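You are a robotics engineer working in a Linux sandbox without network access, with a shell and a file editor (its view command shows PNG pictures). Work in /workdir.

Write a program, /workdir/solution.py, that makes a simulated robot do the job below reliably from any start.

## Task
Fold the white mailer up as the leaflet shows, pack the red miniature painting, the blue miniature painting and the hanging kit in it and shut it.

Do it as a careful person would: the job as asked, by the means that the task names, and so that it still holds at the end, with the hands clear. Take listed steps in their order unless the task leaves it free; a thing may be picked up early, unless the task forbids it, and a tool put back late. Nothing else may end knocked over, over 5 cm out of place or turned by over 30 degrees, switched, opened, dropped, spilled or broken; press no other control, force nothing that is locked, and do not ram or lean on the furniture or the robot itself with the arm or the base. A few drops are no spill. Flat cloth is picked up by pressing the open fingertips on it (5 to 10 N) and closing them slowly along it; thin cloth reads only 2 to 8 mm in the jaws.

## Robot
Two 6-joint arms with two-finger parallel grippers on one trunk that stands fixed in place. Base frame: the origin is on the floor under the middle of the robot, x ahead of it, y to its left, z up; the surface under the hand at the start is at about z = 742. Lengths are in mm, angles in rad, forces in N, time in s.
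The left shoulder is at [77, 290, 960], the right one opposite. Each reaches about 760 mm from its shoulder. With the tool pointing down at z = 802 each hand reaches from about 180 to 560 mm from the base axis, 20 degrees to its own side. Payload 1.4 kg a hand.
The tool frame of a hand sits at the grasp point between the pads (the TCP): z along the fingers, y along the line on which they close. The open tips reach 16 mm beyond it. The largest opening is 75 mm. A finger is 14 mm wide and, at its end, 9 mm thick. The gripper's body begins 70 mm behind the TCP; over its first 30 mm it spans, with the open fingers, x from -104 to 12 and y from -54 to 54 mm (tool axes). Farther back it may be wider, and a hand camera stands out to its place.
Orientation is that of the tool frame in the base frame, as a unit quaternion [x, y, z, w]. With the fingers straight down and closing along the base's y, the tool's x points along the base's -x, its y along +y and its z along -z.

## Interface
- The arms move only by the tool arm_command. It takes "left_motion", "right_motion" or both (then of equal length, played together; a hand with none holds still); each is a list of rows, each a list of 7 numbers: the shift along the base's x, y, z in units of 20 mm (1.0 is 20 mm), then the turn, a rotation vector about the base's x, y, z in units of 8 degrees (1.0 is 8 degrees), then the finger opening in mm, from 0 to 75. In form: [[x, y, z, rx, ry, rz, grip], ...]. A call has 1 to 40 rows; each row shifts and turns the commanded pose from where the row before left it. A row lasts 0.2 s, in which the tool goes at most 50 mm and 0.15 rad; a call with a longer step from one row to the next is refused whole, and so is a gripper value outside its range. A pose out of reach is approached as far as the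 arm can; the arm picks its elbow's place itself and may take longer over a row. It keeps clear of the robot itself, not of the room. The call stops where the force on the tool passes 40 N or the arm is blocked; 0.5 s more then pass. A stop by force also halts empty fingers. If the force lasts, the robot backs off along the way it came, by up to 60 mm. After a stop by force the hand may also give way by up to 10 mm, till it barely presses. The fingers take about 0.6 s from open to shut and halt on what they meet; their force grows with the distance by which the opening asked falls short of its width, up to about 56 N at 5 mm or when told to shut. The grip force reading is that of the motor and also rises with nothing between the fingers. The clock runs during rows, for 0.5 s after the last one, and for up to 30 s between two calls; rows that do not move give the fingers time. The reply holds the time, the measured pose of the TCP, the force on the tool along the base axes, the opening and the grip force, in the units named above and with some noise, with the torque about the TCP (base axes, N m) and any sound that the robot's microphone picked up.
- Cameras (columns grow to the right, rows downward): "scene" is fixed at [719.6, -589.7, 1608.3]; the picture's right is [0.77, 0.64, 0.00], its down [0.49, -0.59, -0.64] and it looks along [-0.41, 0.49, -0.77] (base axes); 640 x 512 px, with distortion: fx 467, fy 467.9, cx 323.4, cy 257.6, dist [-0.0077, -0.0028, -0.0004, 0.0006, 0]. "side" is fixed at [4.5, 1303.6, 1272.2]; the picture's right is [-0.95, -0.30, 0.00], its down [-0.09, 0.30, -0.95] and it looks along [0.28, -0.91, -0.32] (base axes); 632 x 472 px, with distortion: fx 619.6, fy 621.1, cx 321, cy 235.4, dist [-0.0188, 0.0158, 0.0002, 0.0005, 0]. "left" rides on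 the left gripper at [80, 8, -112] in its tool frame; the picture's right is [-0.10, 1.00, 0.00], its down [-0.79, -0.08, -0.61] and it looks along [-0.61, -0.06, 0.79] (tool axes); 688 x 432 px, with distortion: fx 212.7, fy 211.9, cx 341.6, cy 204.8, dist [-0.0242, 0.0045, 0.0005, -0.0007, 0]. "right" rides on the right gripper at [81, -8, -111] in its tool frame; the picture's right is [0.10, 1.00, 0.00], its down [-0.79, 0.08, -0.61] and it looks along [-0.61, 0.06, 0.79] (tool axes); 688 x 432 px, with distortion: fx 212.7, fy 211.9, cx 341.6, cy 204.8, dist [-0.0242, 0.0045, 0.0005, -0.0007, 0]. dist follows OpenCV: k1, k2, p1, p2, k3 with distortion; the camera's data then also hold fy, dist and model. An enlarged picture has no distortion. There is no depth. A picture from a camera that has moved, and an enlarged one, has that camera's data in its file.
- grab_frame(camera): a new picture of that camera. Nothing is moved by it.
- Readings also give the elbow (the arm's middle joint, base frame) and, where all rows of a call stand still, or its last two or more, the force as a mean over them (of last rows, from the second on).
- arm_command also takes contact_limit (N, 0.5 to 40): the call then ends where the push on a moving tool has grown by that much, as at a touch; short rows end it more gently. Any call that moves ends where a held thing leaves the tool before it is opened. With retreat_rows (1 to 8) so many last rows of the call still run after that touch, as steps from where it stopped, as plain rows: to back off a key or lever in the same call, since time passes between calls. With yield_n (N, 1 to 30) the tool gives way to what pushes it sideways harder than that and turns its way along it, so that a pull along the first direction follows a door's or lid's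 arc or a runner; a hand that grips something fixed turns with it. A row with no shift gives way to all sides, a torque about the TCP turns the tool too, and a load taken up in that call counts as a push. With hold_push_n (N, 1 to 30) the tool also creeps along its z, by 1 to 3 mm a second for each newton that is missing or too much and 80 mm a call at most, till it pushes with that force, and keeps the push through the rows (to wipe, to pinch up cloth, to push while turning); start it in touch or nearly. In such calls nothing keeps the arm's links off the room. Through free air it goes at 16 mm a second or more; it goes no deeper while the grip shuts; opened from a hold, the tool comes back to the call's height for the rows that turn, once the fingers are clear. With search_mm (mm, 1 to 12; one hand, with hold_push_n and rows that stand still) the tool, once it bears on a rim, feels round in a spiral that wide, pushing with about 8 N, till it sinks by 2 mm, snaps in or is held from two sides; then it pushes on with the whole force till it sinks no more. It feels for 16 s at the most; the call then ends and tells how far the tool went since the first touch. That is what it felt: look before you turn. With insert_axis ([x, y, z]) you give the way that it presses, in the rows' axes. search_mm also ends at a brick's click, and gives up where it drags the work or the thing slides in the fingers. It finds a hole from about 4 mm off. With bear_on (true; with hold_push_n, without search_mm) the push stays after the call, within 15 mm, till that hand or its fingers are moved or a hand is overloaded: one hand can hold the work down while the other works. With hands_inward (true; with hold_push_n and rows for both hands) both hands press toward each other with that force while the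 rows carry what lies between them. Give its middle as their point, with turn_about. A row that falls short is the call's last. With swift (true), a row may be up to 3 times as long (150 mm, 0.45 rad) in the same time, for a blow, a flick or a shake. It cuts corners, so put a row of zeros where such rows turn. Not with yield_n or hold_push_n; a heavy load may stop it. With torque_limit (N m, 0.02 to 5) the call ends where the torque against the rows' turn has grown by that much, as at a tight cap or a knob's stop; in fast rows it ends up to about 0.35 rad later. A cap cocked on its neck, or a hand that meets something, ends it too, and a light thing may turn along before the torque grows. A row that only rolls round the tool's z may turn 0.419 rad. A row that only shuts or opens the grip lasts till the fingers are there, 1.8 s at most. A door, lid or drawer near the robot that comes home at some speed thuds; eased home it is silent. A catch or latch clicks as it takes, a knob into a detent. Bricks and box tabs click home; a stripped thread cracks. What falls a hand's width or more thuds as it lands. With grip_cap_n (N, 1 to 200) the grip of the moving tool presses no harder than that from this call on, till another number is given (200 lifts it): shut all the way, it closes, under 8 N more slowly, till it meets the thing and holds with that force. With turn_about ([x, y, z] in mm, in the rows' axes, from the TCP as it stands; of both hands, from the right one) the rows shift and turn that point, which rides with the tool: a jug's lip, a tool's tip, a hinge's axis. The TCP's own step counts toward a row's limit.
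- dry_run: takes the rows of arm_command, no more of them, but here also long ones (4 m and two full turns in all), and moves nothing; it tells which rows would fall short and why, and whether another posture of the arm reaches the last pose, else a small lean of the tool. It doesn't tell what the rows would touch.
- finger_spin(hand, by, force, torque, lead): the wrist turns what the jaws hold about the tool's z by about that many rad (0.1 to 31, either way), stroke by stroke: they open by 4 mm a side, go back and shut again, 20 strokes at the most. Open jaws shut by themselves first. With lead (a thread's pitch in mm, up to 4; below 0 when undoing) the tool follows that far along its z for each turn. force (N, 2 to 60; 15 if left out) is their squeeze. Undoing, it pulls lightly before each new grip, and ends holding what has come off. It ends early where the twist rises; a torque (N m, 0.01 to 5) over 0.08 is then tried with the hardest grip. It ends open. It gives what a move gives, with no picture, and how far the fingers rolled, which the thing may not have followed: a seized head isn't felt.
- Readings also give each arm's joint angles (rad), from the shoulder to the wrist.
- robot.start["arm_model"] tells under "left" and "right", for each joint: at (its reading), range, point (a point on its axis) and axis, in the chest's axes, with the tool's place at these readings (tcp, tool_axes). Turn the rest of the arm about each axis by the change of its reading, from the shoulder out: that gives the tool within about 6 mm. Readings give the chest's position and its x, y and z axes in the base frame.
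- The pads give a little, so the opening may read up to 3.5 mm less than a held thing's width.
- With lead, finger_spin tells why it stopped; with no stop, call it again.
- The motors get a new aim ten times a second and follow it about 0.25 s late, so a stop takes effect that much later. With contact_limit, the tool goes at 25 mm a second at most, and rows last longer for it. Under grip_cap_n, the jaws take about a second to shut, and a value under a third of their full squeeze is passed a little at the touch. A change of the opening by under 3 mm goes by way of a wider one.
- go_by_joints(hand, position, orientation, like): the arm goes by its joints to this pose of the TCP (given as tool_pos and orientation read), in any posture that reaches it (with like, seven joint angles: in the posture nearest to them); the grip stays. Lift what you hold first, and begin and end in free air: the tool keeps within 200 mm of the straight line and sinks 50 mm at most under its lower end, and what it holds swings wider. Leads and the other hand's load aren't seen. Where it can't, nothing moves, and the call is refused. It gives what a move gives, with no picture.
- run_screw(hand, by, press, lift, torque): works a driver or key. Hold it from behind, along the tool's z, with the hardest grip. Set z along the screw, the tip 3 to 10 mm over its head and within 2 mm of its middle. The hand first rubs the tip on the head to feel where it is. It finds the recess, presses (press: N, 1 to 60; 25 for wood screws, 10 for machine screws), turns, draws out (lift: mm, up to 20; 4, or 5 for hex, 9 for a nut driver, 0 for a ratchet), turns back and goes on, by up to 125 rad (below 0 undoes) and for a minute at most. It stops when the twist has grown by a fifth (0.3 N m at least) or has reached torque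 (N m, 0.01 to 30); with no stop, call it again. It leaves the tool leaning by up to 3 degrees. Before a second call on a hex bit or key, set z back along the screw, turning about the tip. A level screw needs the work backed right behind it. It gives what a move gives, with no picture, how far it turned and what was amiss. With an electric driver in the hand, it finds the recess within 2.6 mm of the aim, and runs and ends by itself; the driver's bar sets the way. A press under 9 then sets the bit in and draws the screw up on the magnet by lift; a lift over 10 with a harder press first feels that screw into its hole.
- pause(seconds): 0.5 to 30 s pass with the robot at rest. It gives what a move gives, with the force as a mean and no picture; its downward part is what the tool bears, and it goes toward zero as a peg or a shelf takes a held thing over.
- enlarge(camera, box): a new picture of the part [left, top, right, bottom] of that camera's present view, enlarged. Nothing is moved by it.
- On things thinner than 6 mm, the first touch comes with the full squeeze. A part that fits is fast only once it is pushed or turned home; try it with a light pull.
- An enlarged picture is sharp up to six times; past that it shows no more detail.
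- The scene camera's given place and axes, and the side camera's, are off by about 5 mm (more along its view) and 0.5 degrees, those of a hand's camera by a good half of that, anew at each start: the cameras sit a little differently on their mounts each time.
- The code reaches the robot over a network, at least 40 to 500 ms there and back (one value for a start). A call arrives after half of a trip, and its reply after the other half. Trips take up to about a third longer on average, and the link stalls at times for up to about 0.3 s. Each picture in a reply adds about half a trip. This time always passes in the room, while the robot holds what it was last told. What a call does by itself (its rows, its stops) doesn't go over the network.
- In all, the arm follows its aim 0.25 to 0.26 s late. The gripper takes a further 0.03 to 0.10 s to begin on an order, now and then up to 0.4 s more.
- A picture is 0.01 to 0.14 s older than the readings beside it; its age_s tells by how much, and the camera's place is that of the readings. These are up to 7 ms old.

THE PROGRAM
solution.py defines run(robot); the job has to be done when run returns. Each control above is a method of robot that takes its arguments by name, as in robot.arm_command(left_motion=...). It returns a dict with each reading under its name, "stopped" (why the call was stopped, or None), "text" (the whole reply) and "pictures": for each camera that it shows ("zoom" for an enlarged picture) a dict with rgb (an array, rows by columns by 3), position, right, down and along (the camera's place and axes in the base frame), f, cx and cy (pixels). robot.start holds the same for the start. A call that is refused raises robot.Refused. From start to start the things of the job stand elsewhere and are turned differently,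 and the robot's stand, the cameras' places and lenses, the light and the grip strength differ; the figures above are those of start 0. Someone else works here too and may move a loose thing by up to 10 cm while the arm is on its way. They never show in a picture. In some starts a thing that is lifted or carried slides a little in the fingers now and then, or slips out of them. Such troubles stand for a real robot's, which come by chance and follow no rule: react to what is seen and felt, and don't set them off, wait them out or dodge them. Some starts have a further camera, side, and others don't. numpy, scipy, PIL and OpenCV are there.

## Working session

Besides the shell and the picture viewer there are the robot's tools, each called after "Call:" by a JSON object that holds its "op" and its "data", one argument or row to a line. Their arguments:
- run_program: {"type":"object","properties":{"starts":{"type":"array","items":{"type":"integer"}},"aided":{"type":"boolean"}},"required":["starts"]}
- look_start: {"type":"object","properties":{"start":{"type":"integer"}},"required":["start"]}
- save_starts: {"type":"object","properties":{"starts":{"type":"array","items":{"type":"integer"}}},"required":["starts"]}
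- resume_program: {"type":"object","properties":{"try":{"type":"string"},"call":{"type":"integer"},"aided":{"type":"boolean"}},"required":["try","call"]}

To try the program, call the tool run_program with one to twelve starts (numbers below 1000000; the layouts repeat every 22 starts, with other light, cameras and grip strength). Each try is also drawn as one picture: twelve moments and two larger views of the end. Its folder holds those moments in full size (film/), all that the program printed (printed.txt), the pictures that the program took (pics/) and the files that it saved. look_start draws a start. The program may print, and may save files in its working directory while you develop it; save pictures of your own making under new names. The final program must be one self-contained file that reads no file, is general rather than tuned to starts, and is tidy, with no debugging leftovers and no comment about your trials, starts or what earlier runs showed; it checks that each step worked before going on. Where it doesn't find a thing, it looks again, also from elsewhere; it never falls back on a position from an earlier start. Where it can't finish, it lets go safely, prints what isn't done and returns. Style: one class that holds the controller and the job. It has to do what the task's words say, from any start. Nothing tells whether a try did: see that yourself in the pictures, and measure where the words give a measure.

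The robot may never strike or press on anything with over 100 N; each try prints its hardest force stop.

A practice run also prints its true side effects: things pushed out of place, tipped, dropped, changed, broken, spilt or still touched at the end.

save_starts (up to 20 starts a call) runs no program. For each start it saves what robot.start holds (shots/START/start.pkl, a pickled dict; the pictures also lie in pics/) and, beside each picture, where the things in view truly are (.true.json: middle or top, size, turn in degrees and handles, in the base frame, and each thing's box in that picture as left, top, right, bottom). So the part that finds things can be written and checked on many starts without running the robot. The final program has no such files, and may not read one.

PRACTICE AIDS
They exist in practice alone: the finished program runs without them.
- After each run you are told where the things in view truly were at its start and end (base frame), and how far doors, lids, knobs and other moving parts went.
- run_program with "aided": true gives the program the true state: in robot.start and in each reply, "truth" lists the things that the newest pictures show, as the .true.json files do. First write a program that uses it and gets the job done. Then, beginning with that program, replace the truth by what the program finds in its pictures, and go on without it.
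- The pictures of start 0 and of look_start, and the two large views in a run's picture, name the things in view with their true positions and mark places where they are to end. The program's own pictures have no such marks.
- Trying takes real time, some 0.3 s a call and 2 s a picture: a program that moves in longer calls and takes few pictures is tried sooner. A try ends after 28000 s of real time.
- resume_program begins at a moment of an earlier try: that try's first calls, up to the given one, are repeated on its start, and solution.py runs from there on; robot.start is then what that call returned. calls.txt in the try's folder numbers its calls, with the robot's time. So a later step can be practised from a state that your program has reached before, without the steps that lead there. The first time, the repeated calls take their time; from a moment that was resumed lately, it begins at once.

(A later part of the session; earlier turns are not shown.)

Call:
{"op": "run_program", "data": {
  "starts": [113,121,129,130,131,110,117,119,107,108,109,111]
}}

```text
start 113: the program ran to its end; ended at 1119 s after 469 calls; force stops 0; side effects: none; picture: runs/094_start113/film.png
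truly, at the start (base frame, mm): white mailer middle [451.0, -122.0, 743.0], turned 8.0 degrees; red miniature painting middle [491.0, 376.0, 750.0], turned 78.0 degrees; white mailer inside top [450.0, -118.0, 745.0], turned 8.0 degrees; blue miniature painting middle [365.0, 279.0, 750.0], turned 0.0 degrees; hanging kit middle [276.0, -240.0, 750.0], turned 81.0 degrees; white mailer left outer wall middle [322.0, -139.0, 743.0], turned to -0.0 degrees (shut 90.0, open 0.0); white mailer left wall top middle [283.0, -144.0, 743.0], turned to 0.0 degrees (shut 90.0, open 0.0); white mailer tuck flap middle [415.0, 148.0, 743.0], turned to -0.0 degrees (shut 90.0, open 0.0); white mailer left inner wall middle [244.0, -149.0, 743.0], turned to 0.0 degrees (shut 90.0, open 0.0); white mailer left back ear middle [325.0, -46.0, 743.0], turned to 0.0 degrees (shut 90.0, open 0.0); white mailer left front ear middle [349.0, -228.0, 743.0], turned to -0.0 degrees (shut 90.0, open 0.0); white mailer lid middle [427.0, 61.0, 743.0], turned to -0.0 degrees (shut 90.0, open 0.0); white mailer back wall middle [439.0, -29.0, 743.0], turned to -0.0 degrees (shut 90.0, open 0.0); white mailer left lid wing middle [319.0, 46.0, 743.0], turned to 0.0 degrees (shut 90.0, open 0.0); white mailer front wall middle [463.0, -213.0, 743.0], turned to 0.0 degrees (shut 90.0, open 0.0); white mailer right lid wing middle [535.0, 75.0, 743.0], turned to 0.0 degrees (shut 90.0, open 0.0)
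truly, at the end (base frame, mm): white mailer middle [347.0, 24.0, 743.0], turned -87.0 degrees; red miniature painting middle [357.0, 28.0, 753.0], turned -85.0 degrees; white mailer inside top [351.0, 25.0, 745.0], turned -87.0 degrees; blue miniature painting middle [355.0, 26.0, 769.0], turned -87.0 degrees; hanging kit middle [356.0, 19.0, 785.0], turned 94.0 degrees; white mailer left wall top middle [341.0, 115.0, 816.0], turned to 92.6 degrees (shut 90.0, open 0.0); white mailer right wall top middle [352.0, -66.0, 816.0], turned to 92.8 degrees (shut 90.0, open 0.0); white mailer left outer wall middle [341.0, 118.0, 780.0], turned to 89.6 degrees (shut 90.0, open 0.0); white mailer left back ear middle [374.0, 116.0, 780.0], turned to 89.5 degrees (shut 90.0, open 0.0); white mailer right outer wall middle [352.0, -69.0, 780.0], turned to 89.6 degrees (shut 90.0, open 0.0); white mailer left inner wall middle [342.0, 111.0, 780.0], turned to 86.8 degrees (shut 90.0, open 0.0); white mailer left lid wing middle [348.0, 102.0, 788.0], turned to 100.8 degrees (shut 90.0, open 0.0); white mailer left front ear middle [308.0, 112.0, 780.0], turned to 89.5 degrees (shut 90.0, open 0.0); white mailer right back ear middle [384.0, -64.0, 780.0], turned to 89.5 degrees (shut 90.0, open 0.0); white mailer right inner wall middle [352.0, -62.0, 780.0], turned to 86.6 degrees (shut 90.0, open 0.0); white mailer right front ear middle [319.0, -67.0, 780.0], turned to 89.5 degrees (shut 90.0, open 0.0)
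truly, parts that move: white mailer left outer wall turns from 90 (shut) to 0 (open) degrees: -0 at the start, -0 to 90.5 on the way, 89.6 at the end; white mailer left wall top turns from 90 (shut) to 0 (open) degrees: 0 at the start, -0.1 to 99.3 on the way, 92.6 at the end; white mailer tuck flap turns from 90 (shut) to 0 (open) degrees: -0 at the start, -2.9 to 114.2 on the way, 85.4 at the end; white mailer left inner wall turns from 90 (shut) to 0 (open) degrees: 0 at the start, 0 to 110.2 on the way, 86.8 at the end; white mailer left back ear turns from 90 (shut) to 0 (open) degrees: 0 at the start, -52.9 to 168.2 on the way, 89.5 at the end; white mailer left front ear turns from 90 (shut) to 0 (open) degrees: -0 at the start, -32.9 to 172 on the way, 89.5 at the end; white mailer lid turns from 90 (shut) to 0 (open) degrees: -0 at the start, -8.9 to 93.8 on the way, 93.8 at the end; white mailer back wall turns from 90 (shut) to 0 (open) degrees: -0 at the start, -0 to 154.5 on the way, 87.6 at the end
e 15
[680] c2 side 32
[681] c2 side 55
[682] c2 side 80
[709] c2 side 100
[710] c2 side 118
[712] c2 side 137
[713] c2 side 157
[717] c2 squeezed
[723] c2 stroked
[729] c2 squeezed
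[735] c2 stroked
[742] c2 squeezed
[747] c2 stroked
[755] c2 squeezed
[760] c4 stroked
[772] c4 seating
[776] c4 seated
[777] c4 seen ev184 s0.38 [ -3. 382.  -0.] back:88 right outer:88 right top:67 right inner:25
[786] c4 seen ev345 s0.44 [ -4. 384.  -0.] back:87
[786] c4 right end 2
[786] c4 fold_ends
[794] c4 spotted red miniature painting [-348.1  511.7  -15.6] 0.9896531678227127 15.0
[795] c4 spotted red miniature painting [-347.9  512.8  -15. ] 0.968019389492468 15.0
[810] c4 above
[813] c4 laid
[816] c4 inside red miniature painting (array([-3.2, 11.3,  0.6]), np.float64(0.8318165387027988))
[820] c4 seen ev376 s0.46 [ -4. 385.  -0.] back:88
[828] c4 spotted blue miniature painting [-398.7  317.5   80.3] 3.8550517724883826 15.0
[831] c4 spotted blue miniature painting [-401.1  318.8   74.9] 2.4513396631526883 15.0
[843] c4 above
[845] c4 laid
[849] c4 inside blue miniature painting (array([-1.2, 11.8, -0.9]), np.float64(1.4738747896097455))
[852] c4 seen ev375 s0.45 [ -4. 389.  -1.] back:88
[858] c4 spotted hanging kit [533.2 317.7 109.4] 0.6307860510166591 15.0
[861] c4 spotted hanging kit [531.9 318.9 110.6] 0.6543079724279384 15.0
[875] c4 above
[877] c4 laid
[880] c4 inside hanging kit (array([2.5, 6.7, 1.4]), np.float64(0.4620889225904081))
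[883] c4 seen ev364 s0.48 [ -5. 390.  -1.] back:87
[883] c4 pack_all
[898] c4 seen ev179 s0.31 [ -2. 354.  -0.] back:89
[923] c4 wing creased
[930] c4 wing swept
[939] c4 wing over
[942] c4 wing set
[945] c4 seen ev186 s0.29 [ -1. 355.  -0.] back:91 lid:-1 right wing:97
[970] c4 seen ev322 s0.39 [ -3. 352.   0.] back:89 lid:-1
[970] c4 right wing
[997] c4 wing creased
[1004] c4 wing swept
[1013] c4 wing over
[1016] c4 wing set
[1019] c4 seen ev137 s0.49 [ -3. 355.   2.] back:87 lid:1 left wing:95
[1065] c4 flap over
[1068] c4 flap set
[1072] c4 seen ev120 s0.46 [ -3. 356.   2.] back:86 lid:2 flap:51
[1080] c4 seen ev259 s0.41 [ -1. 356.   2.] back:84 lid:2
[1080] c4 left wing
[1080] c4 ready_lid
[1090] c4 backed
[1091] c4 lid 0
[1092] c4 lid 1
[1094] c4 lid 2
[1095] c4 lid 3
[1096] c4 lid 4
[1097] c4 lid 5
[1098] c4 lid 6
[1100] c4 lid 7
[1101] c4 lid 8
[1103] c4 lid 9
[1105] c4 lid 10
[1106] c4 lid 11
[1107] c4 lid 12
[1118] c4 seen ev291 s0.49 [ -6. 347.   0.] back:89 lid:94
[1118] c4 shut
The mailer is folded, packed and shut.

start 121: the program ran to its end; ended at 684 s after 249 calls; force stops 0; side effects: none; picture: runs/094_start121/film.png
truly, at the start (base frame, mm): white mailer middle [418.0, 12.0, 743.0], turned -104.0 degrees; red miniature painting middle [507.0, 312.0, 750.0], turned -134.0 degrees; white mailer inside top [422.0, 11.0, 745.0], turned -104.0 degrees; blue miniature painting middle [572.0, 193.0, 750.0], turned -17.0 degrees; hanging kit middle [402.0, -290.0, 750.0], turned 173.0 degrees; white mailer right front ear middle [301.0, -78.0, 743.0], turned to -0.0 degrees (shut 90.0, open 0.0); white mailer right outer wall middle [387.0, -114.0, 743.0], turned to -0.0 degrees (shut 90.0, open 0.0); white mailer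 right wall top middle [377.0, -153.0, 743.0], turned to 0.0 degrees (shut 90.0, open 0.0); white mailer right inner wall middle [368.0, -191.0, 743.0], turned to 0.0 degrees (shut 90.0, open 0.0); white mailer front wall middle [328.0, 34.0, 743.0], turned to 0.0 degrees (shut 90.0, open 0.0); white mailer right back ear middle [479.0, -122.0, 743.0], turned to 0.0 degrees (shut 90.0, open 0.0); white mailer back wall middle [508.0, -11.0, 743.0], turned to -0.0 degrees (shut 90.0, open 0.0); white mailer left front ear middle [356.0, 146.0, 743.0], turned to -0.0 degrees (shut 90.0, open 0.0); white mailer right lid wing middle [570.0, -138.0, 743.0], turned to 0.0 degrees (shut 90.0, open 0.0); white mailer left outer wall middle [449.0, 138.0, 743.0], turned to -0.0 degrees (shut 90.0, open 0.0); white mailer lid middle [597.0, -32.0, 743.0], turned to -0.0 degrees (shut 90.0, open 0.0)
truly, at the end (base frame, mm): white mailer middle [415.0, 12.0, 744.0], turned -104.0 degrees; red miniature painting middle [311.0, 397.0, 750.0], turned 160.0 degrees; white mailer inside top [419.0, 11.0, 745.0], turned -104.0 degrees; blue miniature painting middle [461.0, 394.0, 750.0], turned -20.0 degrees; hanging kit middle [309.0, -532.0, 750.0], turned -161.0 degrees; white mailer right inner wall middle [365.0, -191.0, 744.0], turned to -0.0 degrees (shut 90.0, open 0.0); white mailer left front ear middle [355.0, 146.0, 747.0], turned to 0.0 degrees (shut 90.0, open 0.0); white mailer right wall top middle [374.0, -153.0, 744.0], turned to -0.0 degrees (shut 90.0, open 0.0); white mailer left inner wall middle [466.0, 215.0, 744.0], turned to -0.0 degrees (shut 90.0, open 0.0); white mailer left wall top middle [457.0, 177.0, 744.0], turned to -0.0 degrees (shut 90.0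, open 0.0); white mailer left outer wall middle [447.0, 138.0, 744.0], turned to 0.0 degrees (shut 90.0, open 0.0); white mailer right outer wall middle [384.0, -114.0, 744.0], turned to 0.0 degrees (shut 90.0, open 0.0); white mailer right back ear middle [477.0, -122.0, 744.0], turned to 0.0 degrees (shut 90.0, open 0.0); white mailer right front ear middle [299.0, -78.0, 747.0], turned to 0.0 degrees (shut 90.0, open 0.0); white mailer front wall middle [326.0, 34.0, 747.0], turned to 5.4 degrees (shut 90.0, open 0.0); white mailer left back ear middle [532.0, 102.0, 744.0], turned to 0.0 degrees (shut 90.0, open 0.0)
truly, parts that move: white mailer right front ear turns from 90 (shut) to 0 (open) degrees: -0 at the start, -0 to -0 on the way, 0 at the end; white mailer right outer wall turns from 90 (shut) to 0 (open) degrees: -0 at the start, -0 to 0.1 on the way, 0 at the end; white mailer right wall top turns from 90 (shut) to 0 (open) degrees: 0 at the start, 0 to 0 on the way, -0 at the end; white mailer right inner wall turns from 90 (shut) to 0 (open) degrees: 0 at the start, 0 to 0 on the way, -0 at the end; white mailer front wall turns from 90 (shut) to 0 (open) degrees: 0 at the start, 0 to 5.4 on the way, 5.4 at the end; white mailer right back ear turns from 90 (shut) to 0 (open) degrees: 0 at the start, 0 to 0 on the way, 0 at the end; white mailer back wall turns from 90 (shut) to 0 (open) degrees: -0 at the start, -0 to -0 on the way, 0 at the end; white mailer left front ear turns from 90 (shut) to 0 (open) degrees: -0 at the start, -0 to -0 on the way, 0 at the end
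[9] c0 calibrated 2 [0.2 0.4] [-11.6 424.8 -13.5]
[9] c0 leaflet (array([-415.4,  650.4,    4.5]), [0, 0, 0])
[83] c0 calibrated 18 [1.2 1.8 3.  2.7 1.4 2.  2.  2.9 2.  1.3 2.  2.9 2.1 2.1 2.5 2.4 2.6 2.2] [-12.3 426.6 -13.6]
[83] c0
[98] c0 spotted red miniature painting [-313.   513.7  136.4] 0.8211314877708394 15.0
[106] c0 parking 15
[123] c0 spotted blue miniature painting [-194.3  578.2   73.9] 1.2684541420238797 11.435337213483479
[131] c0 parking 15
[147] c0 spotted hanging kit [288.8 413.3  84.4] 0.6321636295251716 15.0
[155] c0 parking 15
[169] c0 seen ev532 s0.83 [-12. 426. -14.] back:0
[169] c0 get_ready
[169] c0 plan 32.83053972035532 [('left', -1, -8, 180), (55, -20, 45)] (0, 0, np.float64(-21.728289293416722))
[227] c0 flicked
[233] c0 stroked
[242] c0 seen ev530 s0.83 [-13. 426. -14.] back:0 front:-0
[242] c0 plan 28.096240634777416 [('left', -1, -20, 180), (55, 0, 0)] (0, 0, np.float64(-19.314464191432556))
[300] c0 flicked
[306] c0 stroked
[315] c0 seen ev527 s0.83 [-13. 426. -14.] back:0 front:-0
[315] c0 plan 19.870578008468 [('left', -1, -20, 180), (55, 0, 45)] (0, 0, np.float64(-19.538920595136545))
[374] c0 flicked
[380] c0 stroked
[389] c0 seen ev528 s0.82 [-12. 426. -14.] back:0 front:0
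[389] c0 plan 17.534495389723553 [('left', -1, -8, 180), (55, -20, 45)] (0, 0, np.float64(-21.725574600896525))
[441] c0 flicked
[447] c0 stroked
[456] c0 seen ev526 s0.83 [-12. 426. -14.] back:0 front:0
[456] c0 plan 10.529968296384354 [('left', -1, 5, 180), (40, 0, 45)] (0, 0, np.float64(-21.306315214074562))
[510] c0 flicked
[516] c0 stroked
[525] c0 seen ev523 s0.82 [-13. 426. -14.] back:0 front:0
[525] c0 plan 6.083985240997205 [('left', -1, -20, 180), (55, 0, 0)] (0, 0, np.float64(-19.338207282874873))
[583] c0 flicked
[589] c0 stroked
[598] c0 seen ev525 s0.82 [-12. 426. -14.] back:0 front:1
[598] c0 plan 1.5379395952321033 [('left', -1, -8, 180), (55, -20, 45)] (0, 0, np.float64(-21.732738943928325))
[659] c0 flicked
[664] c0 stroked
[674] c0 seen ev536 s0.83 [-13. 425. -14.] back:0 front:5
Stopped: the front wall could not be lifted. Not done: lifting the front wall, standing the front and back walls up, folding the side walls, packing, folding the wings and the flap, shutting the lid.

start 129: the program ran to its end; ended at 1155 s after 484 calls; force stops 0; side effects: none; picture: runs/094_start129/film.png
truly, at the start (base frame, mm): white mailer middle [489.0, -56.0, 743.0], turned -124.0 degrees; red miniature painting middle [448.0, 184.0, 750.0], turned 155.0 degrees; white mailer inside top [492.0, -58.0, 745.0], turned -124.0 degrees; blue miniature painting middle [528.0, 294.0, 750.0], turned 8.0 degrees; hanging kit middle [430.0, -381.0, 750.0], turned 102.0 degrees; white mailer left front ear middle [478.0, 91.0, 743.0], turned to -0.0 degrees (shut 90.0, open 0.0); white mailer right front ear middle [348.0, -100.0, 743.0], turned to -0.0 degrees (shut 90.0, open 0.0); white mailer front wall middle [412.0, -4.0, 743.0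], turned to 0.0 degrees (shut 90.0, open 0.0); white mailer right inner wall middle [371.0, -229.0, 743.0], turned to 0.0 degrees (shut 90.0, open 0.0); white mailer right wall top middle [393.0, -197.0, 743.0], turned to 0.0 degrees (shut 90.0, open 0.0); white mailer right outer wall middle [415.0, -164.0, 743.0], turned to -0.0 degrees (shut 90.0, open 0.0); white mailer left outer wall middle [562.0, 51.0, 743.0], turned to -0.0 degrees (shut 90.0, open 0.0); white mailer left wall top middle [584.0, 84.0, 743.0], turned to 0.0 degrees (shut 90.0, open 0.0); white mailer left inner wall middle [606.0, 117.0, 743.0], turned to 0.0 degrees (shut 90.0, open 0.0); white mailer right back ear middle [499.0, -203.0, 743.0], turned to 0.0 degrees (shut 90.0, open 0.0); white mailer left back ear middle [629.0, -13.0, 743.0], turned to 0.0 degrees (shut 90.0, open 0.0)
truly, at the end (base frame, mm): white mailer middle [353.0, 3.0, 743.0], turned -90.0 degrees; red miniature painting middle [363.0, 9.0, 753.0], turned 92.0 degrees; white mailer inside top [357.0, 3.0, 745.0], turned -90.0 degrees; blue miniature painting middle [363.0, 12.0, 769.0], turned -86.0 degrees; hanging kit middle [365.0, 3.0, 785.0], turned 90.0 degrees; white mailer left wall top middle [353.0, 94.0, 816.0], turned to 93.2 degrees (shut 90.0, open 0.0); white mailer right wall top middle [353.0, -87.0, 816.0], turned to 93.2 degrees (shut 90.0, open 0.0); white mailer left outer wall middle [353.0, 97.0, 780.0], turned to 89.6 degrees (shut 90.0, open 0.0); white mailer left back ear middle [385.0, 94.0, 779.0], turned to 89.5 degrees (shut 90.0, open 0.0); white mailer left inner wall middle [353.0, 90.0, 780.0], turned to 86.2 degrees (shut 90.0, open 0.0); white mailer left lid wing middle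 [358.0, 80.0, 788.0], turned to 100.9 degrees (shut 90.0, open 0.0); white mailer left front ear middle [320.0, 93.0, 780.0], turned to 89.5 degrees (shut 90.0, open 0.0); white mailer right outer wall middle [353.0, -90.0, 780.0], turned to 89.6 degrees (shut 90.0, open 0.0); white mailer right inner wall middle [353.0, -83.0, 780.0], turned to 86.2 degrees (shut 90.0, open 0.0); white mailer right front ear middle [320.0, -87.0, 780.0], turned to 89.5 degrees (shut 90.0, open 0.0); white mailer right lid wing middle [358.0, -74.0, 788.0], turned to 100.8 degrees (shut 90.0, open 0.0)
truly, parts that move: white mailer left front ear turns from 90 (shut) to 0 (open) degrees: -0 at the start, -64.7 to 172 on the way, 89.5 at the end; white mailer right front ear turns from 90 (shut) to 0 (open) degrees: -0 at the start, -64.7 to 172 on the way, 89.5 at the end; white mailer front wall turns from 90 (shut) to 0 (open) degrees: 0 at the start, 0 to 158.5 on the way, 87.1 at the end; white mailer right inner wall turns from 90 (shut) to 0 (open) degrees: 0 at the start, -0.1 to 110.1 on the way, 86.2 at the end; white mailer right wall top turns from 90 (shut) to 0 (open) degrees: 0 at the start, -0.1 to 99.4 on the way, 93.2 at the end; white mailer right outer wall turns from 90 (shut) to 0 (open) degrees: -0 at the start, -0 to 90.4 on the way, 89.6 at the end; white mailer left outer wall turns from 90 (shut) to 0 (open) degrees: -0 at the start, -0.2 to 90.4 on the way, 89.6 at the end; white mailer left wall top turns from 90 (shut) to 0 (open) degrees: 0 at the start, -0.1 to 99 on the way, 93.2 at the end
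en ev202 s0.53 [ -5. 387.   1.] back:88 left outer:87 left top:75 left inner:95
[708] c2 seen ev430 s0.55 [ -4. 389.   1.] back:88 right front ear:92 right back ear:98
[708] c2 left end 2
[725] c2 right ears
[733] c2 down
[737] c2 up
[738] c2 side 15
[739] c2 side 32
[740] c2 side 55
[741] c2 side 80
[768] c2 side 100
[769] c2 side 118
[771] c2 side 137
[772] c2 side 157
[776] c2 squeezed
[781] c2 stroked
[787] c2 squeezed
[793] c2 stroked
[800] c2 squeezed
[805] c2 stroked
[813] c2 squeezed
[818] c4 stroked
[829] c4 seating
[832] c4 seated
[833] c4 seen ev138 s0.36 [ -6. 384.  -0.] back:89 right outer:88 right top:64 right inner:95
[842] c4 seen ev329 s0.41 [ -7. 385.  -0.] back:88
[842] c4 right end 2
[842] c4 fold_ends
[848] c4 spotted red miniature painting [-401.   320.7   69.4] 0.7210510896508276 15.0
[861] c4 above
[863] c4 laid
[867] c4 inside red miniature painting (array([-3.5, 13.3,  0.3]), np.float64(0.8020720676332358))
[870] c4 seen ev335 s0.41 [ -7. 391.   0.] back:88
[877] c4 spotted blue miniature painting [-403.8  466.5   71.3] 1.3188877466097875 15.0
[890] c4 above
[892] c4 laid
[896] c4 inside blue miniature painting (array([-5.5, 13.4,  2.2]), np.float64(1.222003577928987))
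[899] c4 seen ev336 s0.42 [ -8. 397.  -0.] back:88
[906] c4 spotted hanging kit [533.6 320.8 110.1] 0.6294200146228202 15.0
[920] c4 above
[922] c4 laid
[925] c4 inside hanging kit (array([ 0.1, 10.4,  0.7]), np.float64(0.708740890698023))
[929] c4 seen ev333 s0.44 [ -7. 400.   0.] back:88
[929] c4 pack_all
[944] c4 seen ev145 s0.37 [ -2. 353.  -0.] back:88
[962] c4 wing creased
[969] c4 wing swept
[978] c4 wing over
[981] c4 wing set
[985] c4 seen ev146 s0.37 [ -3. 350.  -1.] back:88 lid:0 right wing:94
[994] c4 seen ev298 s0.35 [ -3. 353.   0.] back:89 lid:0
[994] c4 right wing
[1024] c4 wing creased
[1032] c4 wing swept
[1041] c4 wing over
[1044] c4 wing set
[1048] c4 seen ev145 s0.48 [ -3. 358.   2.] back:88 lid:1 left wing:101
[1095] c4 flap over
[1098] c4 flap set
[1102] c4 seen ev126 s0.43 [ -4. 356.   3.] back:85 lid:4 flap:50
[1111] c4 seen ev269 s0.45 [ -3. 353.   2.] back:82 lid:6
[1111] c4 left wing
[1111] c4 ready_lid
[1122] c4 backed
[1123] c4 lid 0
[1124] c4 lid 1
[1126] c4 lid 2
[1127] c4 lid 3
[1128] c4 lid 4
[1129] c4 lid 5
[1131] c4 lid 6
[1132] c4 lid 7
[1136] c4 lid 8
[1137] c4 lid 9
[1139] c4 lid 10
[1140] c4 lid 11
[1141] c4 lid 12
[1154] c4 seen ev258 s0.49 [ -8. 346.   1.] back:89 lid:92
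[1154] c4 shut
The mailer is folded, packed and shut.

start 130: the program ran to its end; ended at 1234 s after 476 calls; force stops 1, the hardest at 40 N; side effects: none; picture: runs/094_start130/film.png
truly, at the start (base frame, mm): white mailer middle [463.0, -53.0, 743.0], turned -119.0 degrees; red miniature painting middle [303.0, 219.0, 750.0], turned 108.0 degrees; white mailer inside top [466.0, -54.0, 745.0], turned -119.0 degrees; blue miniature painting middle [277.0, 378.0, 750.0], turned 79.0 degrees; hanging kit middle [255.0, -371.0, 750.0], turned -37.0 degrees; white mailer right front ear middle [327.0, -109.0, 743.0], turned to -0.0 degrees (shut 90.0, open 0.0); white mailer front wall middle [382.0, -8.0, 743.0], turned to 0.0 degrees (shut 90.0, open 0.0); white mailer left front ear middle [438.0, 93.0, 743.0], turned to -0.0 degrees (shut 90.0, open 0.0); white mailer right outer wall middle [400.0, -166.0, 743.0], turned to -0.0 degrees (shut 90.0, open 0.0); white mailer right wall top middle [380.0, -201.0, 743.0], turned to 0.0 degrees (shut 90.0, open 0.0); white mailer right inner wall middle [361.0, -235.0, 743.0], turned to 0.0 degrees (shut 90.0, open 0.0); white mailer left outer wall middle [526.0, 61.0, 743.0], turned to -0.0 degrees (shut 90.0, open 0.0); white mailer left wall top middle [545.0, 96.0, 743.0], turned to 0.0 degrees (shut 90.0, open 0.0); white mailer left inner wall middle [564.0, 130.0, 743.0], turned to 0.0 degrees (shut 90.0, open 0.0); white mailer right back ear middle [487.0, -198.0, 743.0], turned to 0.0 degrees (shut 90.0, open 0.0); white mailer back wall middle [544.0, -98.0, 743.0], turned to -0.0 degrees (shut 90.0, open 0.0)
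truly, at the end (base frame, mm): white mailer middle [359.0, -1.0, 743.0], turned -95.0 degrees; red miniature painting middle [367.0, 12.0, 753.0], turned 89.0 degrees; white mailer inside top [363.0, -1.0, 745.0], turned -95.0 degrees; blue miniature painting middle [370.0, 5.0, 769.0], turned -92.0 degrees; hanging kit middle [371.0, -5.0, 785.0], turned -94.0 degrees; white mailer left wall top middle [367.0, 89.0, 817.0], turned to 85.9 degrees (shut 90.0, open 0.0); white mailer right wall top middle [352.0, -90.0, 817.0], turned to 81.6 degrees (shut 90.0, open 0.0); white mailer left outer wall middle [367.0, 93.0, 780.0], turned to 89.6 degrees (shut 90.0, open 0.0); white mailer left inner wall middle [366.0, 86.0, 781.0], turned to 93.5 degrees (shut 90.0, open 0.0); white mailer left front ear middle [334.0, 92.0, 780.0], turned to 89.5 degrees (shut 90.0, open 0.0); white mailer left back ear middle [399.0, 87.0, 780.0], turned to 89.5 degrees (shut 90.0, open 0.0); white mailer left lid wing middle [372.0, 75.0, 788.0], turned to 101.0 degrees (shut 90.0, open 0.0); white mailer right outer wall middle [352.0, -94.0, 780.0], turned to 89.7 degrees (shut 90.0, open 0.0); white mailer right back ear middle [384.0, -93.0, 780.0], turned to 89.5 degrees (shut 90.0, open 0.0); white mailer right inner wall middle [352.0, -87.0, 782.0], turned to 97.8 degrees (shut 90.0, open 0.0); white mailer right lid wing middle [359.0, -78.0, 787.0], turned to 100.9 degrees (shut 90.0, open 0.0)
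truly, parts that move: white mailer right front ear turns from 90 (shut) to 0 (open) degrees: -0 at the start, -39 to 172 on the way, 89.5 at the end; white mailer front wall turns from 90 (shut) to 0 (open) degrees: 0 at the start, 0 to 151.2 on the way, 87.5 at the end; white mailer left front ear turns from 90 (shut) to 0 (open) degrees: -0 at the start, -39 to 172 on the way, 89.5 at the end; white mailer right outer wall turns from 90 (shut) to 0 (open) degrees: -0 at the start, -0.1 to 90.4 on the way, 89.7 at the end; white mailer right wall top turns from 90 (shut) to 0 (open) degrees: 0 at the start, 0 to 99.2 on the way, 81.6 at the end; white mailer right inner wall turns from 90 (shut) to 0 (open) degrees: 0 at the start, 0 to 106.2 on the way, 97.8 at the end; white mailer left outer wall turns from 90 (shut) to 0 (open) degrees: -0 at the start, -0 to 90.5 on the way, 89.6 at the end; white mailer left wall top turns from 90 (shut) to 0 (open) degrees: 0 at the start, 0 to 98.2 on the way, 85.9 at the end
3] c2 seen ev517 s0.61 [ -1. 400.  -0.] back:87 right front ear:94 right back ear:98
[763] c2 left end 2
[785] c2 seen ev250 s0.56 [ -8. 393.   1.] back:88
[785] c2 right ears
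[794] c2 down
[798] c2 up
[800] c2 side 15
[801] c2 side 32
[802] c2 side 55
[804] c2 side 80
[831] c2 side 100
[832] c2 side 118
[833] c2 side 137
[835] c2 side 157
[840] c2 squeezed
[845] c2 stroked
[851] c2 squeezed
[856] c2 stroked
[862] c4 squeezed
[870] c4 seating
[873] c4 seated
[876] c4 seen ev169 s0.46 [-15. 394.  -0.] back:88 right outer:87 right top:56 right inner:103
[886] c4 seen ev397 s0.50 [-17. 395.  -0.] back:87
[886] c4 right end 2
[886] c4 fold_ends
[894] c4 spotted red miniature painting [-402.4  421.7   70.7] 0.47501954055608087 15.0
[909] c4 above
[912] c4 laid
[916] c4 inside red miniature painting (array([-9.5, 11.3,  0. ]), np.float64(0.8322571582854783))
[920] c4 seen ev399 s0.51 [-17. 400.  -1.] back:85
[930] c4 spotted blue miniature painting [-389.1  254.5   -7.1] 1.9339492846426127 15.0
[947] c4 above
[949] c4 laid
[953] c4 inside blue miniature painting (array([-3.5, 10.2,  0.6]), np.float64(0.9719760348474508))
[957] c4 seen ev410 s0.55 [-16. 402.  -2.] back:84
[966] c4 spotted hanging kit [535.4 318.8 110.7] 0.3895062890843216 15.0
[968] c4 spotted hanging kit [535.6 318.9 110.1] 0.3746651947787834 15.0
[984] c4 above
[986] c4 laid
[990] c4 inside hanging kit (array([ 4. , 10.6,  0.7]), np.float64(0.6423877499152993))
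[994] c4 seen ev420 s0.55 [-17. 402.  -2.] back:85
[994] c4 pack_all
[1012] c4 seen ev200 s0.47 [ -1. 352.   0.] back:85
[1031] c4 wing creased
[1039] c4 wing swept
[1047] c4 wing over
[1050] c4 wing set
[1054] c4 seen ev177 s0.40 [ -1. 354.   0.] back:84 lid:1 right wing:98
[1064] c4 seen ev357 s0.41 [ -2. 354.   0.] back:84 lid:1
[1064] c4 right wing
[1096] c4 wing creased
[1104] c4 wing swept
[1113] c4 wing over
[1116] c4 wing set
[1120] c4 seen ev197 s0.50 [ -3. 358.   2.] back:85 lid:1 left wing:97
[1168] c4 flap over
[1171] c4 flap set
[1175] c4 seen ev166 s0.51 [ -3. 359.   3.] back:82 lid:4 flap:55
[1185] c4 seen ev356 s0.59 [ -1. 357.   2.] back:82 lid:2
[1185] c4 left wing
[1185] c4 ready_lid
[1197] c4 backed
[1198] c4 lid 0
[1200] c4 lid 1
[1202] c4 lid 2
[1203] c4 lid 3
[1204] c4 lid 4
[1205] c4 lid 5
[1208] c4 lid 6
[1209] c4 lid 7
[1213] c4 lid 8
[1214] c4 lid 9
[1216] c4 lid 10
[1218] c4 lid 11
[1219] c4 lid 12
[1233] c4 seen ev306 s0.61 [-11. 355.  -2.] back:88 lid:96
[1233] c4 shut
The mailer is folded, packed and shut.

start 131: the program ran to its end; ended at 1192 s after 506 calls; force stops 0; side effects: none; picture: runs/094_start131/film.png
truly, at the start (base frame, mm): white mailer middle [391.0, -56.0, 744.0], turned -76.0 degrees; red miniature painting middle [299.0, 245.0, 750.0], turned -73.0 degrees; white mailer inside top [395.0, -55.0, 745.0], turned -76.0 degrees; blue miniature painting middle [521.0, 195.0, 750.0], turned 3.0 degrees; hanging kit middle [399.0, -405.0, 750.0], turned 133.0 degrees; white mailer left wall top middle [352.0, 109.0, 743.0], turned to 0.0 degrees (shut 90.0, open 0.0); white mailer left inner wall middle [342.0, 147.0, 744.0], turned to 0.0 degrees (shut 90.0, open 0.0); white mailer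 left outer wall middle [361.0, 70.0, 744.0], turned to -0.0 degrees (shut 90.0, open 0.0); white mailer left front ear middle [275.0, 35.0, 744.0], turned to -0.0 degrees (shut 90.0, open 0.0); white mailer left back ear middle [453.0, 78.0, 744.0], turned to 0.0 degrees (shut 90.0, open 0.0); white mailer right front ear middle [329.0, -189.0, 744.0], turned to -0.0 degrees (shut 90.0, open 0.0); white mailer front wall middle [301.0, -78.0, 744.0], turned to 0.0 degrees (shut 90.0, open 0.0); white mailer right outer wall middle [422.0, -182.0, 744.0], turned to 0.0 degrees (shut 90.0, open 0.0); white mailer back wall middle [482.0, -34.0, 744.0], turned to 0.0 degrees (shut 90.0, open 0.0); white mailer right wall top middle [431.0, -221.0, 744.0], turned to -0.0 degrees (shut 90.0, open 0.0); white mailer left lid wing middle [545.0, 93.0, 744.0], turned to -0.0 degrees (shut 90.0, open 0.0)
truly, at the end (base frame, mm): white mailer middle [334.0, -13.0, 743.0], turned -93.0 degrees; red miniature painting middle [343.0, -9.0, 753.0], turned -92.0 degrees; white mailer inside top [338.0, -13.0, 745.0], turned -93.0 degrees; blue miniature painting middle [345.0, -6.0, 769.0], turned -91.0 degrees; hanging kit middle [346.0, -17.0, 785.0], turned -94.0 degrees; white mailer left wall top middle [339.0, 77.0, 817.0], turned to 86.8 degrees (shut 90.0, open 0.0); white mailer right wall top middle [329.0, -103.0, 816.0], turned to 92.8 degrees (shut 90.0, open 0.0); white mailer left outer wall middle [339.0, 80.0, 780.0], turned to 89.6 degrees (shut 90.0, open 0.0); white mailer right outer wall middle [329.0, -106.0, 780.0], turned to 89.6 degrees (shut 90.0, open 0.0); white mailer right back ear middle [362.0, -105.0, 780.0], turned to 89.5 degrees (shut 90.0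, open 0.0); white mailer left back ear middle [371.0, 75.0, 780.0], turned to 89.5 degrees (shut 90.0, open 0.0); white mailer left inner wall middle [338.0, 73.0, 781.0], turned to 92.7 degrees (shut 90.0, open 0.0); white mailer left front ear middle [306.0, 79.0, 780.0], turned to 89.5 degrees (shut 90.0, open 0.0); white mailer right inner wall middle [329.0, -99.0, 780.0], turned to 86.7 degrees (shut 90.0, open 0.0); white mailer left lid wing middle [345.0, 63.0, 788.0], turned to 101.6 degrees (shut 90.0, open 0.0); white mailer right lid wing middle [336.0, -90.0, 787.0], turned to 100.9 degrees (shut 90.0, open 0.0)
truly, parts that move: white mailer left wall top turns from 90 (shut) to 0 (open) degrees: 0 at the start, 0 to 99.5 on the way, 86.8 at the end; white mailer left inner wall turns from 90 (shut) to 0 (open) degrees: 0 at the start, 0 to 109.8 on the way, 92.7 at the end; white mailer left outer wall turns from 90 (shut) to 0 (open) degrees: -0 at the start, -0.1 to 90.4 on the way, 89.6 at the end; white mailer left front ear turns from 90 (shut) to 0 (open) degrees: -0 at the start, -67.4 to 172 on the way, 89.5 at the end; white mailer left back ear turns from 90 (shut) to 0 (open) degrees: 0 at the start, -46.7 to 169.7 on the way, 89.5 at the end; white mailer right front ear turns from 90 (shut) to 0 (open) degrees: -0 at the start, -67.4 to 172 on the way, 89.5 at the end; white mailer front wall turns from 90 (shut) to 0 (open) degrees: 0 at the start, 0 to 159.4 on the way, 87 at the end; white mailer right outer wall turns from 90 (shut) to 0 (open) degrees: 0 at the start, 0 to 90.4 on the way, 89.6 at the end
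8 right front ear:91 right back ear:98
[732] c2 left end 2
[752] c2 seen ev270 s0.56 [ -1. 384.   0.] back:88
[752] c2 right ears
[761] c2 down
[764] c2 up
[765] c2 side 15
[766] c2 side 32
[768] c2 side 55
[769] c2 side 80
[796] c2 side 100
[797] c2 side 118
[798] c2 side 137
[799] c2 side 157
[804] c2 squeezed
[808] c2 stroked
[814] c2 squeezed
[818] c2 stroked
[826] c2 squeezed
[830] c2 stroked
[836] c2 squeezed
[840] c4 stroked
[851] c4 seating
[853] c4 seated
[856] c4 seen ev197 s0.47 [ -2. 378.  -0.] back:88 right outer:87 right top:55 right inner:37
[865] c4 seen ev392 s0.54 [ -2. 380.   0.] back:88
[865] c4 right end 2
[865] c4 fold_ends
[872] c4 spotted red miniature painting [-399.1  319.9   70.8] 0.9392188201406997 15.0
[886] c4 above
[888] c4 laid
[891] c4 inside red miniature painting (array([0.1, 8.4, 0.4]), np.float64(1.430023471973283))
[895] c4 seen ev404 s0.53 [ -2. 381.   0.] back:87
[902] c4 spotted blue miniature painting [-401.9  465.    71.6] 1.4596434645544487 15.0
[916] c4 above
[918] c4 laid
[922] c4 inside blue miniature painting (array([-4.8, 10.2,  0.7]), np.float64(1.1672402546731429))
[926] c4 seen ev391 s0.55 [ -2. 384.  -0.] back:87
[934] c4 spotted hanging kit [532.1 320.1 109.7] 0.41698169912938604 15.0
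[935] c4 spotted hanging kit [531.  320.7 109.6] 0.4711151099041281 15.0
[949] c4 above
[951] c4 laid
[954] c4 inside hanging kit (array([ 4.2, 11.1,  1. ]), np.float64(0.8984840104103843))
[958] c4 seen ev400 s0.53 [ -1. 386.  -0.] back:88
[958] c4 pack_all
[971] c4 seen ev179 s0.46 [ -3. 351.   0.] back:88
[989] c4 wing creased
[996] c4 wing swept
[1005] c4 wing over
[1008] c4 wing set
[1011] c4 seen ev197 s0.45 [ -4. 350.   0.] back:88 lid:0 right wing:96
[1021] c4 seen ev374 s0.53 [ -4. 350.   1.] back:89 lid:-1
[1021] c4 right wing
[1051] c4 wing creased
[1059] c4 wing swept
[1072] c4 wing over
[1075] c4 wing set
[1079] c4 seen ev159 s0.56 [ -2. 353.   1.] back:88 lid:1 left wing:100
[1126] c4 flap over
[1128] c4 flap set
[1133] c4 seen ev140 s0.61 [ -1. 353.   1.] back:86 lid:1 flap:54
[1142] c4 seen ev317 s0.62 [  2. 353.  -1.] back:85 lid:1
[1142] c4 left wing
[1142] c4 ready_lid
[1154] c4 backed
[1155] c4 lid 0
[1156] c4 lid 1
[1158] c4 lid 2
[1159] c4 lid 3
[1160] c4 lid 4
[1161] c4 lid 5
[1166] c4 lid 6
[1167] c4 lid 7
[1170] c4 lid 8
[1173] c4 lid 9
[1175] c4 lid 10
[1176] c4 lid 11
[1177] c4 lid 12
[1191] c4 seen ev290 s0.64 [ -0. 347.  -2.] back:87 lid:99
[1191] c4 shut
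The mailer is folded, packed and shut.

start 110: the program ran to its end; ended at 1357 s after 504 calls; force stops 1, the hardest at 40 N; side effects: none; picture: runs/094_start110/film.png
truly, at the start (base frame, mm): white mailer middle [410.0, -20.0, 743.0], turned -155.0 degrees; red miniature painting middle [297.0, 303.0, 750.0], turned -125.0 degrees; white mailer inside top [412.0, -24.0, 745.0], turned -155.0 degrees; blue miniature painting middle [364.0, 187.0, 750.0], turned -174.0 degrees; hanging kit middle [272.0, -393.0, 750.0], turned -174.0 degrees; white mailer front wall middle [371.0, 64.0, 743.0], turned to 0.0 degrees (shut 90.0, open 0.0); white mailer right front ear middle [267.0, 15.0, 743.0], turned to -0.0 degrees (shut 90.0, open 0.0); white mailer right back ear middle [344.0, -152.0, 743.0], turned to 0.0 degrees (shut 90.0, open 0.0); white mailer right outer wall middle [292.0, -75.0, 743.0], turned to -0.0 degrees (shut 90.0, open 0.0); white mailer right wall top middle [256.0, -91.0, 743.0], turned to 0.0 degrees (shut 90.0, open 0.0); white mailer left front ear middle [477.0, 111.0, 743.0], turned to -0.0 degrees (shut 90.0, open 0.0); white mailer right inner wall middle [220.0, -108.0, 743.0], turned to 0.0 degrees (shut 90.0, open 0.0); white mailer right lid wing middle [388.0, -233.0, 743.0], turned to 0.0 degrees (shut 90.0, open 0.0); white mailer back wall middle [449.0, -105.0, 743.0], turned to -0.0 degrees (shut 90.0, open 0.0); white mailer left outer wall middle [528.0, 34.0, 743.0], turned to -0.0 degrees (shut 90.0, open 0.0); white mailer lid middle [487.0, -188.0, 743.0], turned to -0.0 degrees (shut 90.0, open 0.0)
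truly, at the end (base frame, mm): white mailer middle [351.0, 12.0, 743.0], turned -93.0 degrees; red miniature painting middle [360.0, 14.0, 753.0], turned 88.0 degrees; white mailer inside top [355.0, 12.0, 745.0], turned -93.0 degrees; blue miniature painting middle [360.0, 15.0, 769.0], turned 88.0 degrees; hanging kit middle [362.0, 9.0, 785.0], turned 88.0 degrees; white mailer left wall top middle [355.0, 102.0, 816.0], turned to 93.1 degrees (shut 90.0, open 0.0); white mailer right wall top middle [347.0, -78.0, 817.0], turned to 81.2 degrees (shut 90.0, open 0.0); white mailer left outer wall middle [355.0, 106.0, 780.0], turned to 89.6 degrees (shut 90.0, open 0.0); white mailer left back ear middle [388.0, 101.0, 780.0], turned to 89.5 degrees (shut 90.0, open 0.0); white mailer left inner wall middle [355.0, 98.0, 780.0], turned to 86.4 degrees (shut 90.0, open 0.0); white mailer left front ear middle [322.0, 104.0, 780.0], turned to 89.5 degrees (shut 90.0, open 0.0); white mailer left lid wing middle [361.0, 88.0, 788.0], turned to 101.2 degrees (shut 90.0, open 0.0); white mailer right back ear middle [380.0, -79.0, 780.0], turned to 89.5 degrees (shut 90.0, open 0.0); white mailer right outer wall middle [347.0, -81.0, 780.0], turned to 89.7 degrees (shut 90.0, open 0.0); white mailer right inner wall middle [347.0, -74.0, 782.0], turned to 98.2 degrees (shut 90.0, open 0.0); white mailer right lid wing middle [354.0, -65.0, 788.0], turned to 101.4 degrees (shut 90.0, open 0.0)
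truly, parts that move: white mailer front wall turns from 90 (shut) to 0 (open) degrees: 0 at the start, 0 to 149.4 on the way, 86.7 at the end; white mailer right front ear turns from 90 (shut) to 0 (open) degrees: -0 at the start, -31.7 to 172 on the way, 89.5 at the end; white mailer right back ear turns from 90 (shut) to 0 (open) degrees: 0 at the start, -39.4 to 172 on the way, 89.5 at the end; white mailer right outer wall turns from 90 (shut) to 0 (open) degrees: -0 at the start, -0.1 to 90.5 on the way, 89.7 at the end; white mailer right wall top turns from 90 (shut) to 0 (open) degrees: 0 at the start, 0 to 99 on the way, 81.2 at the end; white mailer left front ear turns from 90 (shut) to 0 (open) degrees: -0 at the start, -31.7 to 172 on the way, 89.5 at the end; white mailer right inner wall turns from 90 (shut) to 0 (open) degrees: 0 at the start, -0.1 to 102.3 on the way, 98.2 at the end; white mailer right lid wing turns from 90 (shut) to 0 (open) degrees: 0 at the start, 0 to 172 on the way, 101.4 at the end
:90
[850] c2 seen ev453 s0.58 [  3. 396.  -0.] back:88 right front ear:94 right back ear:99
[850] c2 left end 2
[870] c2 seen ev231 s0.53 [ -2. 388.   0.] back:88
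[870] c2 right ears
[881] c2 down
[885] c2 up
[886] c2 side 15
[888] c2 side 32
[889] c2 side 55
[890] c2 side 80
[918] c2 side 100
[919] c2 side 118
[921] c2 side 137
[922] c2 side 157
[928] c2 squeezed
[933] c2 stroked
[941] c2 squeezed
[946] c2 stroked
[956] c4 seating
[960] c4 seated
[963] c4 seen ev156 s0.38 [ -4. 388.  -1.] back:88 right outer:87 right top:66 right inner:90
[974] c4 seen ev355 s0.49 [ -4. 388.  -0.] back:88
[974] c4 right end 2
[974] c4 fold_ends
[984] c4 spotted red miniature painting [-399.7  319.8   70.7] 1.1530604530320931 15.0
[999] c4 above
[1002] c4 laid
[1006] c4 inside red miniature painting (array([ 0.3,  9.4, -0.3]), np.float64(0.6357775485402513))
[1010] c4 seen ev366 s0.49 [ -4. 391.  -1.] back:88
[1020] c4 spotted blue miniature painting [-401.8  471.3   73.2] 1.745220162913472 15.0
[1036] c4 above
[1039] c4 laid
[1043] c4 inside blue miniature painting (array([-0.4,  9.5, -0.1]), np.float64(0.9960258446602709))
[1047] c4 seen ev366 s0.48 [ -5. 393.  -1.] back:87
[1058] c4 spotted hanging kit [534.8 312.6 109.7] 0.6691032852974376 15.0
[1060] c4 spotted hanging kit [533.  313.6 109.4] 0.8045270043240227 15.0
[1077] c4 above
[1079] c4 laid
[1083] c4 inside hanging kit (array([1.8, 9.3, 1.2]), np.float64(0.6060985334506356))
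[1088] c4 seen ev361 s0.49 [ -4. 395.  -1.] back:87
[1088] c4 pack_all
[1107] c4 seen ev151 s0.33 [ -1. 352.   0.] back:88
[1141] c4 wing creased
[1149] c4 wing swept
[1159] c4 wing over
[1163] c4 wing set
[1167] c4 seen ev167 s0.42 [ -1. 352.  -0.] back:89 lid:-1 right wing:98
[1177] c4 seen ev352 s0.48 [ -2. 352.  -0.] back:89 lid:-1
[1177] c4 right wing
[1211] c4 wing creased
[1220] c4 wing swept
[1229] c4 wing over
[1233] c4 wing set
[1237] c4 seen ev163 s0.56 [ -1. 352.   1.] back:88 lid:0 left wing:97
[1286] c4 flap over
[1290] c4 flap set
[1294] c4 seen ev136 s0.61 [ -0. 352.   0.] back:85 lid:1 flap:54
[1305] c4 seen ev302 s0.55 [  2. 352.   0.] back:85 lid:1
[1305] c4 left wing
[1305] c4 ready_lid
[1317] c4 backed
[1319] c4 lid 0
[1321] c4 lid 1
[1322] c4 lid 2
[1324] c4 lid 3
[1325] c4 lid 4
[1326] c4 lid 5
[1329] c4 lid 6
[1331] c4 lid 7
[1332] c4 lid 8
[1335] c4 lid 9
[1337] c4 lid 10
[1339] c4 lid 11
[1340] c4 lid 12
[1355] c4 seen ev250 s0.57 [ -6. 341.  -4.] back:87 lid:97
[1355] c4 shut
The mailer is folded, packed and shut.

start 117: the program ran to its end; ended at 1160 s after 432 calls; force stops 1, the hardest at 40 N; side effects: none; picture: runs/094_start117/film.png
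truly, at the start (base frame, mm): white mailer middle [417.0, -31.0, 743.0], turned -146.0 degrees; red miniature painting middle [297.0, 403.0, 750.0], turned -43.0 degrees; white mailer inside top [420.0, -35.0, 745.0], turned -146.0 degrees; blue miniature painting middle [377.0, 242.0, 750.0], turned 18.0 degrees; hanging kit middle [242.0, -261.0, 750.0], turned 58.0 degrees; white mailer right outer wall middle [310.0, -105.0, 743.0], turned to -0.0 degrees (shut 90.0, open 0.0); white mailer right wall top middle [277.0, -127.0, 743.0], turned to 0.0 degrees (shut 90.0, open 0.0); white mailer right front ear middle [271.0, -21.0, 743.0], turned to -0.0 degrees (shut 90.0, open 0.0); white mailer right inner wall middle [245.0, -149.0, 743.0], turned to 0.0 degrees (shut 90.0, open 0.0); white mailer right back ear middle [374.0, -172.0, 743.0], turned to 0.0 degrees (shut 90.0, open 0.0); white mailer front wall middle [365.0, 45.0, 743.0], turned to 0.0 degrees (shut 90.0, open 0.0); white mailer back wall middle [470.0, -108.0, 743.0], turned to -0.0 degrees (shut 90.0, open 0.0); white mailer right lid wing middle [431.0, -245.0, 743.0], turned to 0.0 degrees (shut 90.0, open 0.0); white mailer left front ear middle [461.0, 109.0, 743.0], turned to -0.0 degrees (shut 90.0, open 0.0); white mailer lid middle [522.0, -183.0, 743.0], turned to -0.0 degrees (shut 90.0, open 0.0); white mailer left outer wall middle [525.0, 42.0, 743.0], turned to -0.0 degrees (shut 90.0, open 0.0)
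truly, at the end (base frame, mm): white mailer middle [351.0, -5.0, 743.0], turned -91.0 degrees; red miniature painting middle [355.0, -3.0, 753.0], turned -89.0 degrees; white mailer inside top [355.0, -5.0, 745.0], turned -91.0 degrees; blue miniature painting middle [360.0, 2.0, 769.0], turned -92.0 degrees; hanging kit middle [362.0, -17.0, 785.0], turned -94.0 degrees; white mailer left lid wing middle [418.0, 103.0, 871.0], turned to 0.4 degrees (shut 90.0, open 0.0); white mailer right lid wing middle [389.0, -82.0, 872.0], turned to 101.3 degrees (shut 90.0, open 0.0); white mailer left wall top middle [352.0, 85.0, 817.0], turned to 89.2 degrees (shut 90.0, open 0.0); white mailer right wall top middle [350.0, -95.0, 817.0], turned to 89.4 degrees (shut 90.0, open 0.0); white mailer left outer wall middle [352.0, 89.0, 780.0], turned to 89.6 degrees (shut 90.0, open 0.0); white mailer left back ear middle [386.0, 85.0, 781.0], turned to 89.5 degrees (shut 90.0, open 0.0); white mailer right outer wall middle [350.0, -99.0, 780.0], turned to 89.6 degrees (shut 90.0, open 0.0); white mailer left inner wall middle [352.0, 81.0, 781.0], turned to 90.3 degrees (shut 90.0, open 0.0); white mailer left front ear middle [319.0, 85.0, 780.0], turned to 89.5 degrees (shut 90.0, open 0.0); white mailer right back ear middle [384.0, -96.0, 781.0], turned to 89.5 degrees (shut 90.0, open 0.0); white mailer right inner wall middle [350.0, -91.0, 781.0], turned to 90.1 degrees (shut 90.0, open 0.0)
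truly, parts that move: white mailer right outer wall turns from 90 (shut) to 0 (open) degrees: -0 at the start, -0 to 90.5 on the way, 89.6 at the end; white mailer right wall top turns from 90 (shut) to 0 (open) degrees: 0 at the start, -0.1 to 99.1 on the way, 89.4 at the end; white mailer right front ear turns from 90 (shut) to 0 (open) degrees: -0 at the start, -42.9 to 172 on the way, 89.5 at the end; white mailer right inner wall turns from 90 (shut) to 0 (open) degrees: 0 at the start, -0.1 to 105.2 on the way, 90.1 at the end; white mailer right back ear turns from 90 (shut) to 0 (open) degrees: 0 at the start, -39.2 to 171.3 on the way, 89.5 at the end; white mailer front wall turns from 90 (shut) to 0 (open) degrees: 0 at the start, 0 to 152.2 on the way, 87 at the end; white mailer back wall turns from 90 (shut) to 0 (open) degrees: -0 at the start, -0 to 150.9 on the way, 85.3 at the end; white mailer right lid wing turns from 90 (shut) to 0 (open) degrees: 0 at the start, 0 to 172 on the way, 101.3 at the end
c0 side 32
[617] c0 side 55
[618] c0 side 80
[645] c0 side 100
[646] c0 side 118
[647] c0 side 137
[648] c0 side 157
[653] c0 squeezed
[658] c0 stroked
[665] c0 squeezed
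[670] c0 stroked
[675] c2 squeezed
[683] c2 seating
[685] c2 seated
[688] c2 seen ev201 s0.55 [  2. 394.  -1.] back:87 left outer:86 left top:72 left inner:89
[698] c2 seen ev420 s0.50 [  3. 394.  -1.] back:87 right front ear:89 right back ear:97
[698] c2 left end 2
[715] c2 right ears
[722] c2 down
[726] c2 up
[727] c2 side 15
[728] c2 side 32
[729] c2 side 55
[730] c2 side 80
[757] c2 side 100
[758] c2 side 118
[759] c2 side 137
[760] c2 side 157
[765] c2 squeezed
[769] c2 stroked
[776] c2 squeezed
[780] c2 stroked
[787] c2 squeezed
[791] c4 stroked
[802] c4 seating
[804] c4 seated
[806] c4 seen ev111 s0.22 [  1. 392.  -2.] back:86 right outer:87 right top:51 right inner:39
[827] c4 seen ev237 s0.25 [  2. 392.  -2.] back:87 right outer:88 right top:43 right inner:37
[857] c4 seen ev356 s0.28 [  2. 392.  -2.] back:86 right outer:88 right top:50 right inner:37
[893] c4 seen ev282 s0.37 [  0. 396.  -2.] back:87
[893] c4 right end 2
[893] c4 fold_ends
[901] c4 spotted red miniature painting [-411.9  288.1   47.6] 0.9165901847916397 15.0
[913] c4 above
[916] c4 laid
[920] c4 inside red miniature painting (array([ 1. , 11.1,  0.8]), np.float64(0.6100896105395774))
[924] c4 seen ev295 s0.41 [  1. 400.  -2.] back:87
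[932] c4 spotted blue miniature painting [-403.   420.2   73.8] 1.742674638999904 15.0
[944] c4 above
[947] c4 laid
[951] c4 inside blue miniature painting (array([-4.9, 11.3, -3. ]), np.float64(1.1957172041332975))
[955] c4 seen ev306 s0.44 [ -0. 403.  -4.] back:86
[962] c4 spotted hanging kit [531.9 323.4 120.5] 3.4433784784414403 15.0
[963] c4 spotted hanging kit [530.2 322.5 119.4] 3.1182725456669167 15.0
[976] c4 above
[978] c4 laid
[981] c4 inside hanging kit (array([ 7.7, 10.2, -1.4]), np.float64(2.171586168778649))
[984] c4 seen ev302 s0.42 [ -1. 404.  -4.] back:86
[984] c4 pack_all
[1000] c4 seen ev123 s0.25 [ -2. 350.   0.] back:86
[1014] c4 seen ev248 s0.29 [ -2. 349.   0.] back:85
[1049] c4 wing creased
[1056] c4 wing swept
[1065] c4 wing over
[1068] c4 wing set
[1071] c4 seen ev119 s0.19 [ -2. 354.  -0.] back:87 lid:0 right wing:95
[1090] c4 seen ev244 s0.22 [ -1. 356.   0.] back:87 lid:0 right wing:99
[1121] c4 seen ev377 s0.22 [ -1. 356.  -0.] back:87 lid:0 right wing:98
Stopped: the mailer is not to be seen. Not done: folding the wings and the flap, shutting the lid.

start 119: the program ran to its end; ended at 1166 s after 487 calls; force stops 0; side effects: none; picture: runs/094_start119/film.png
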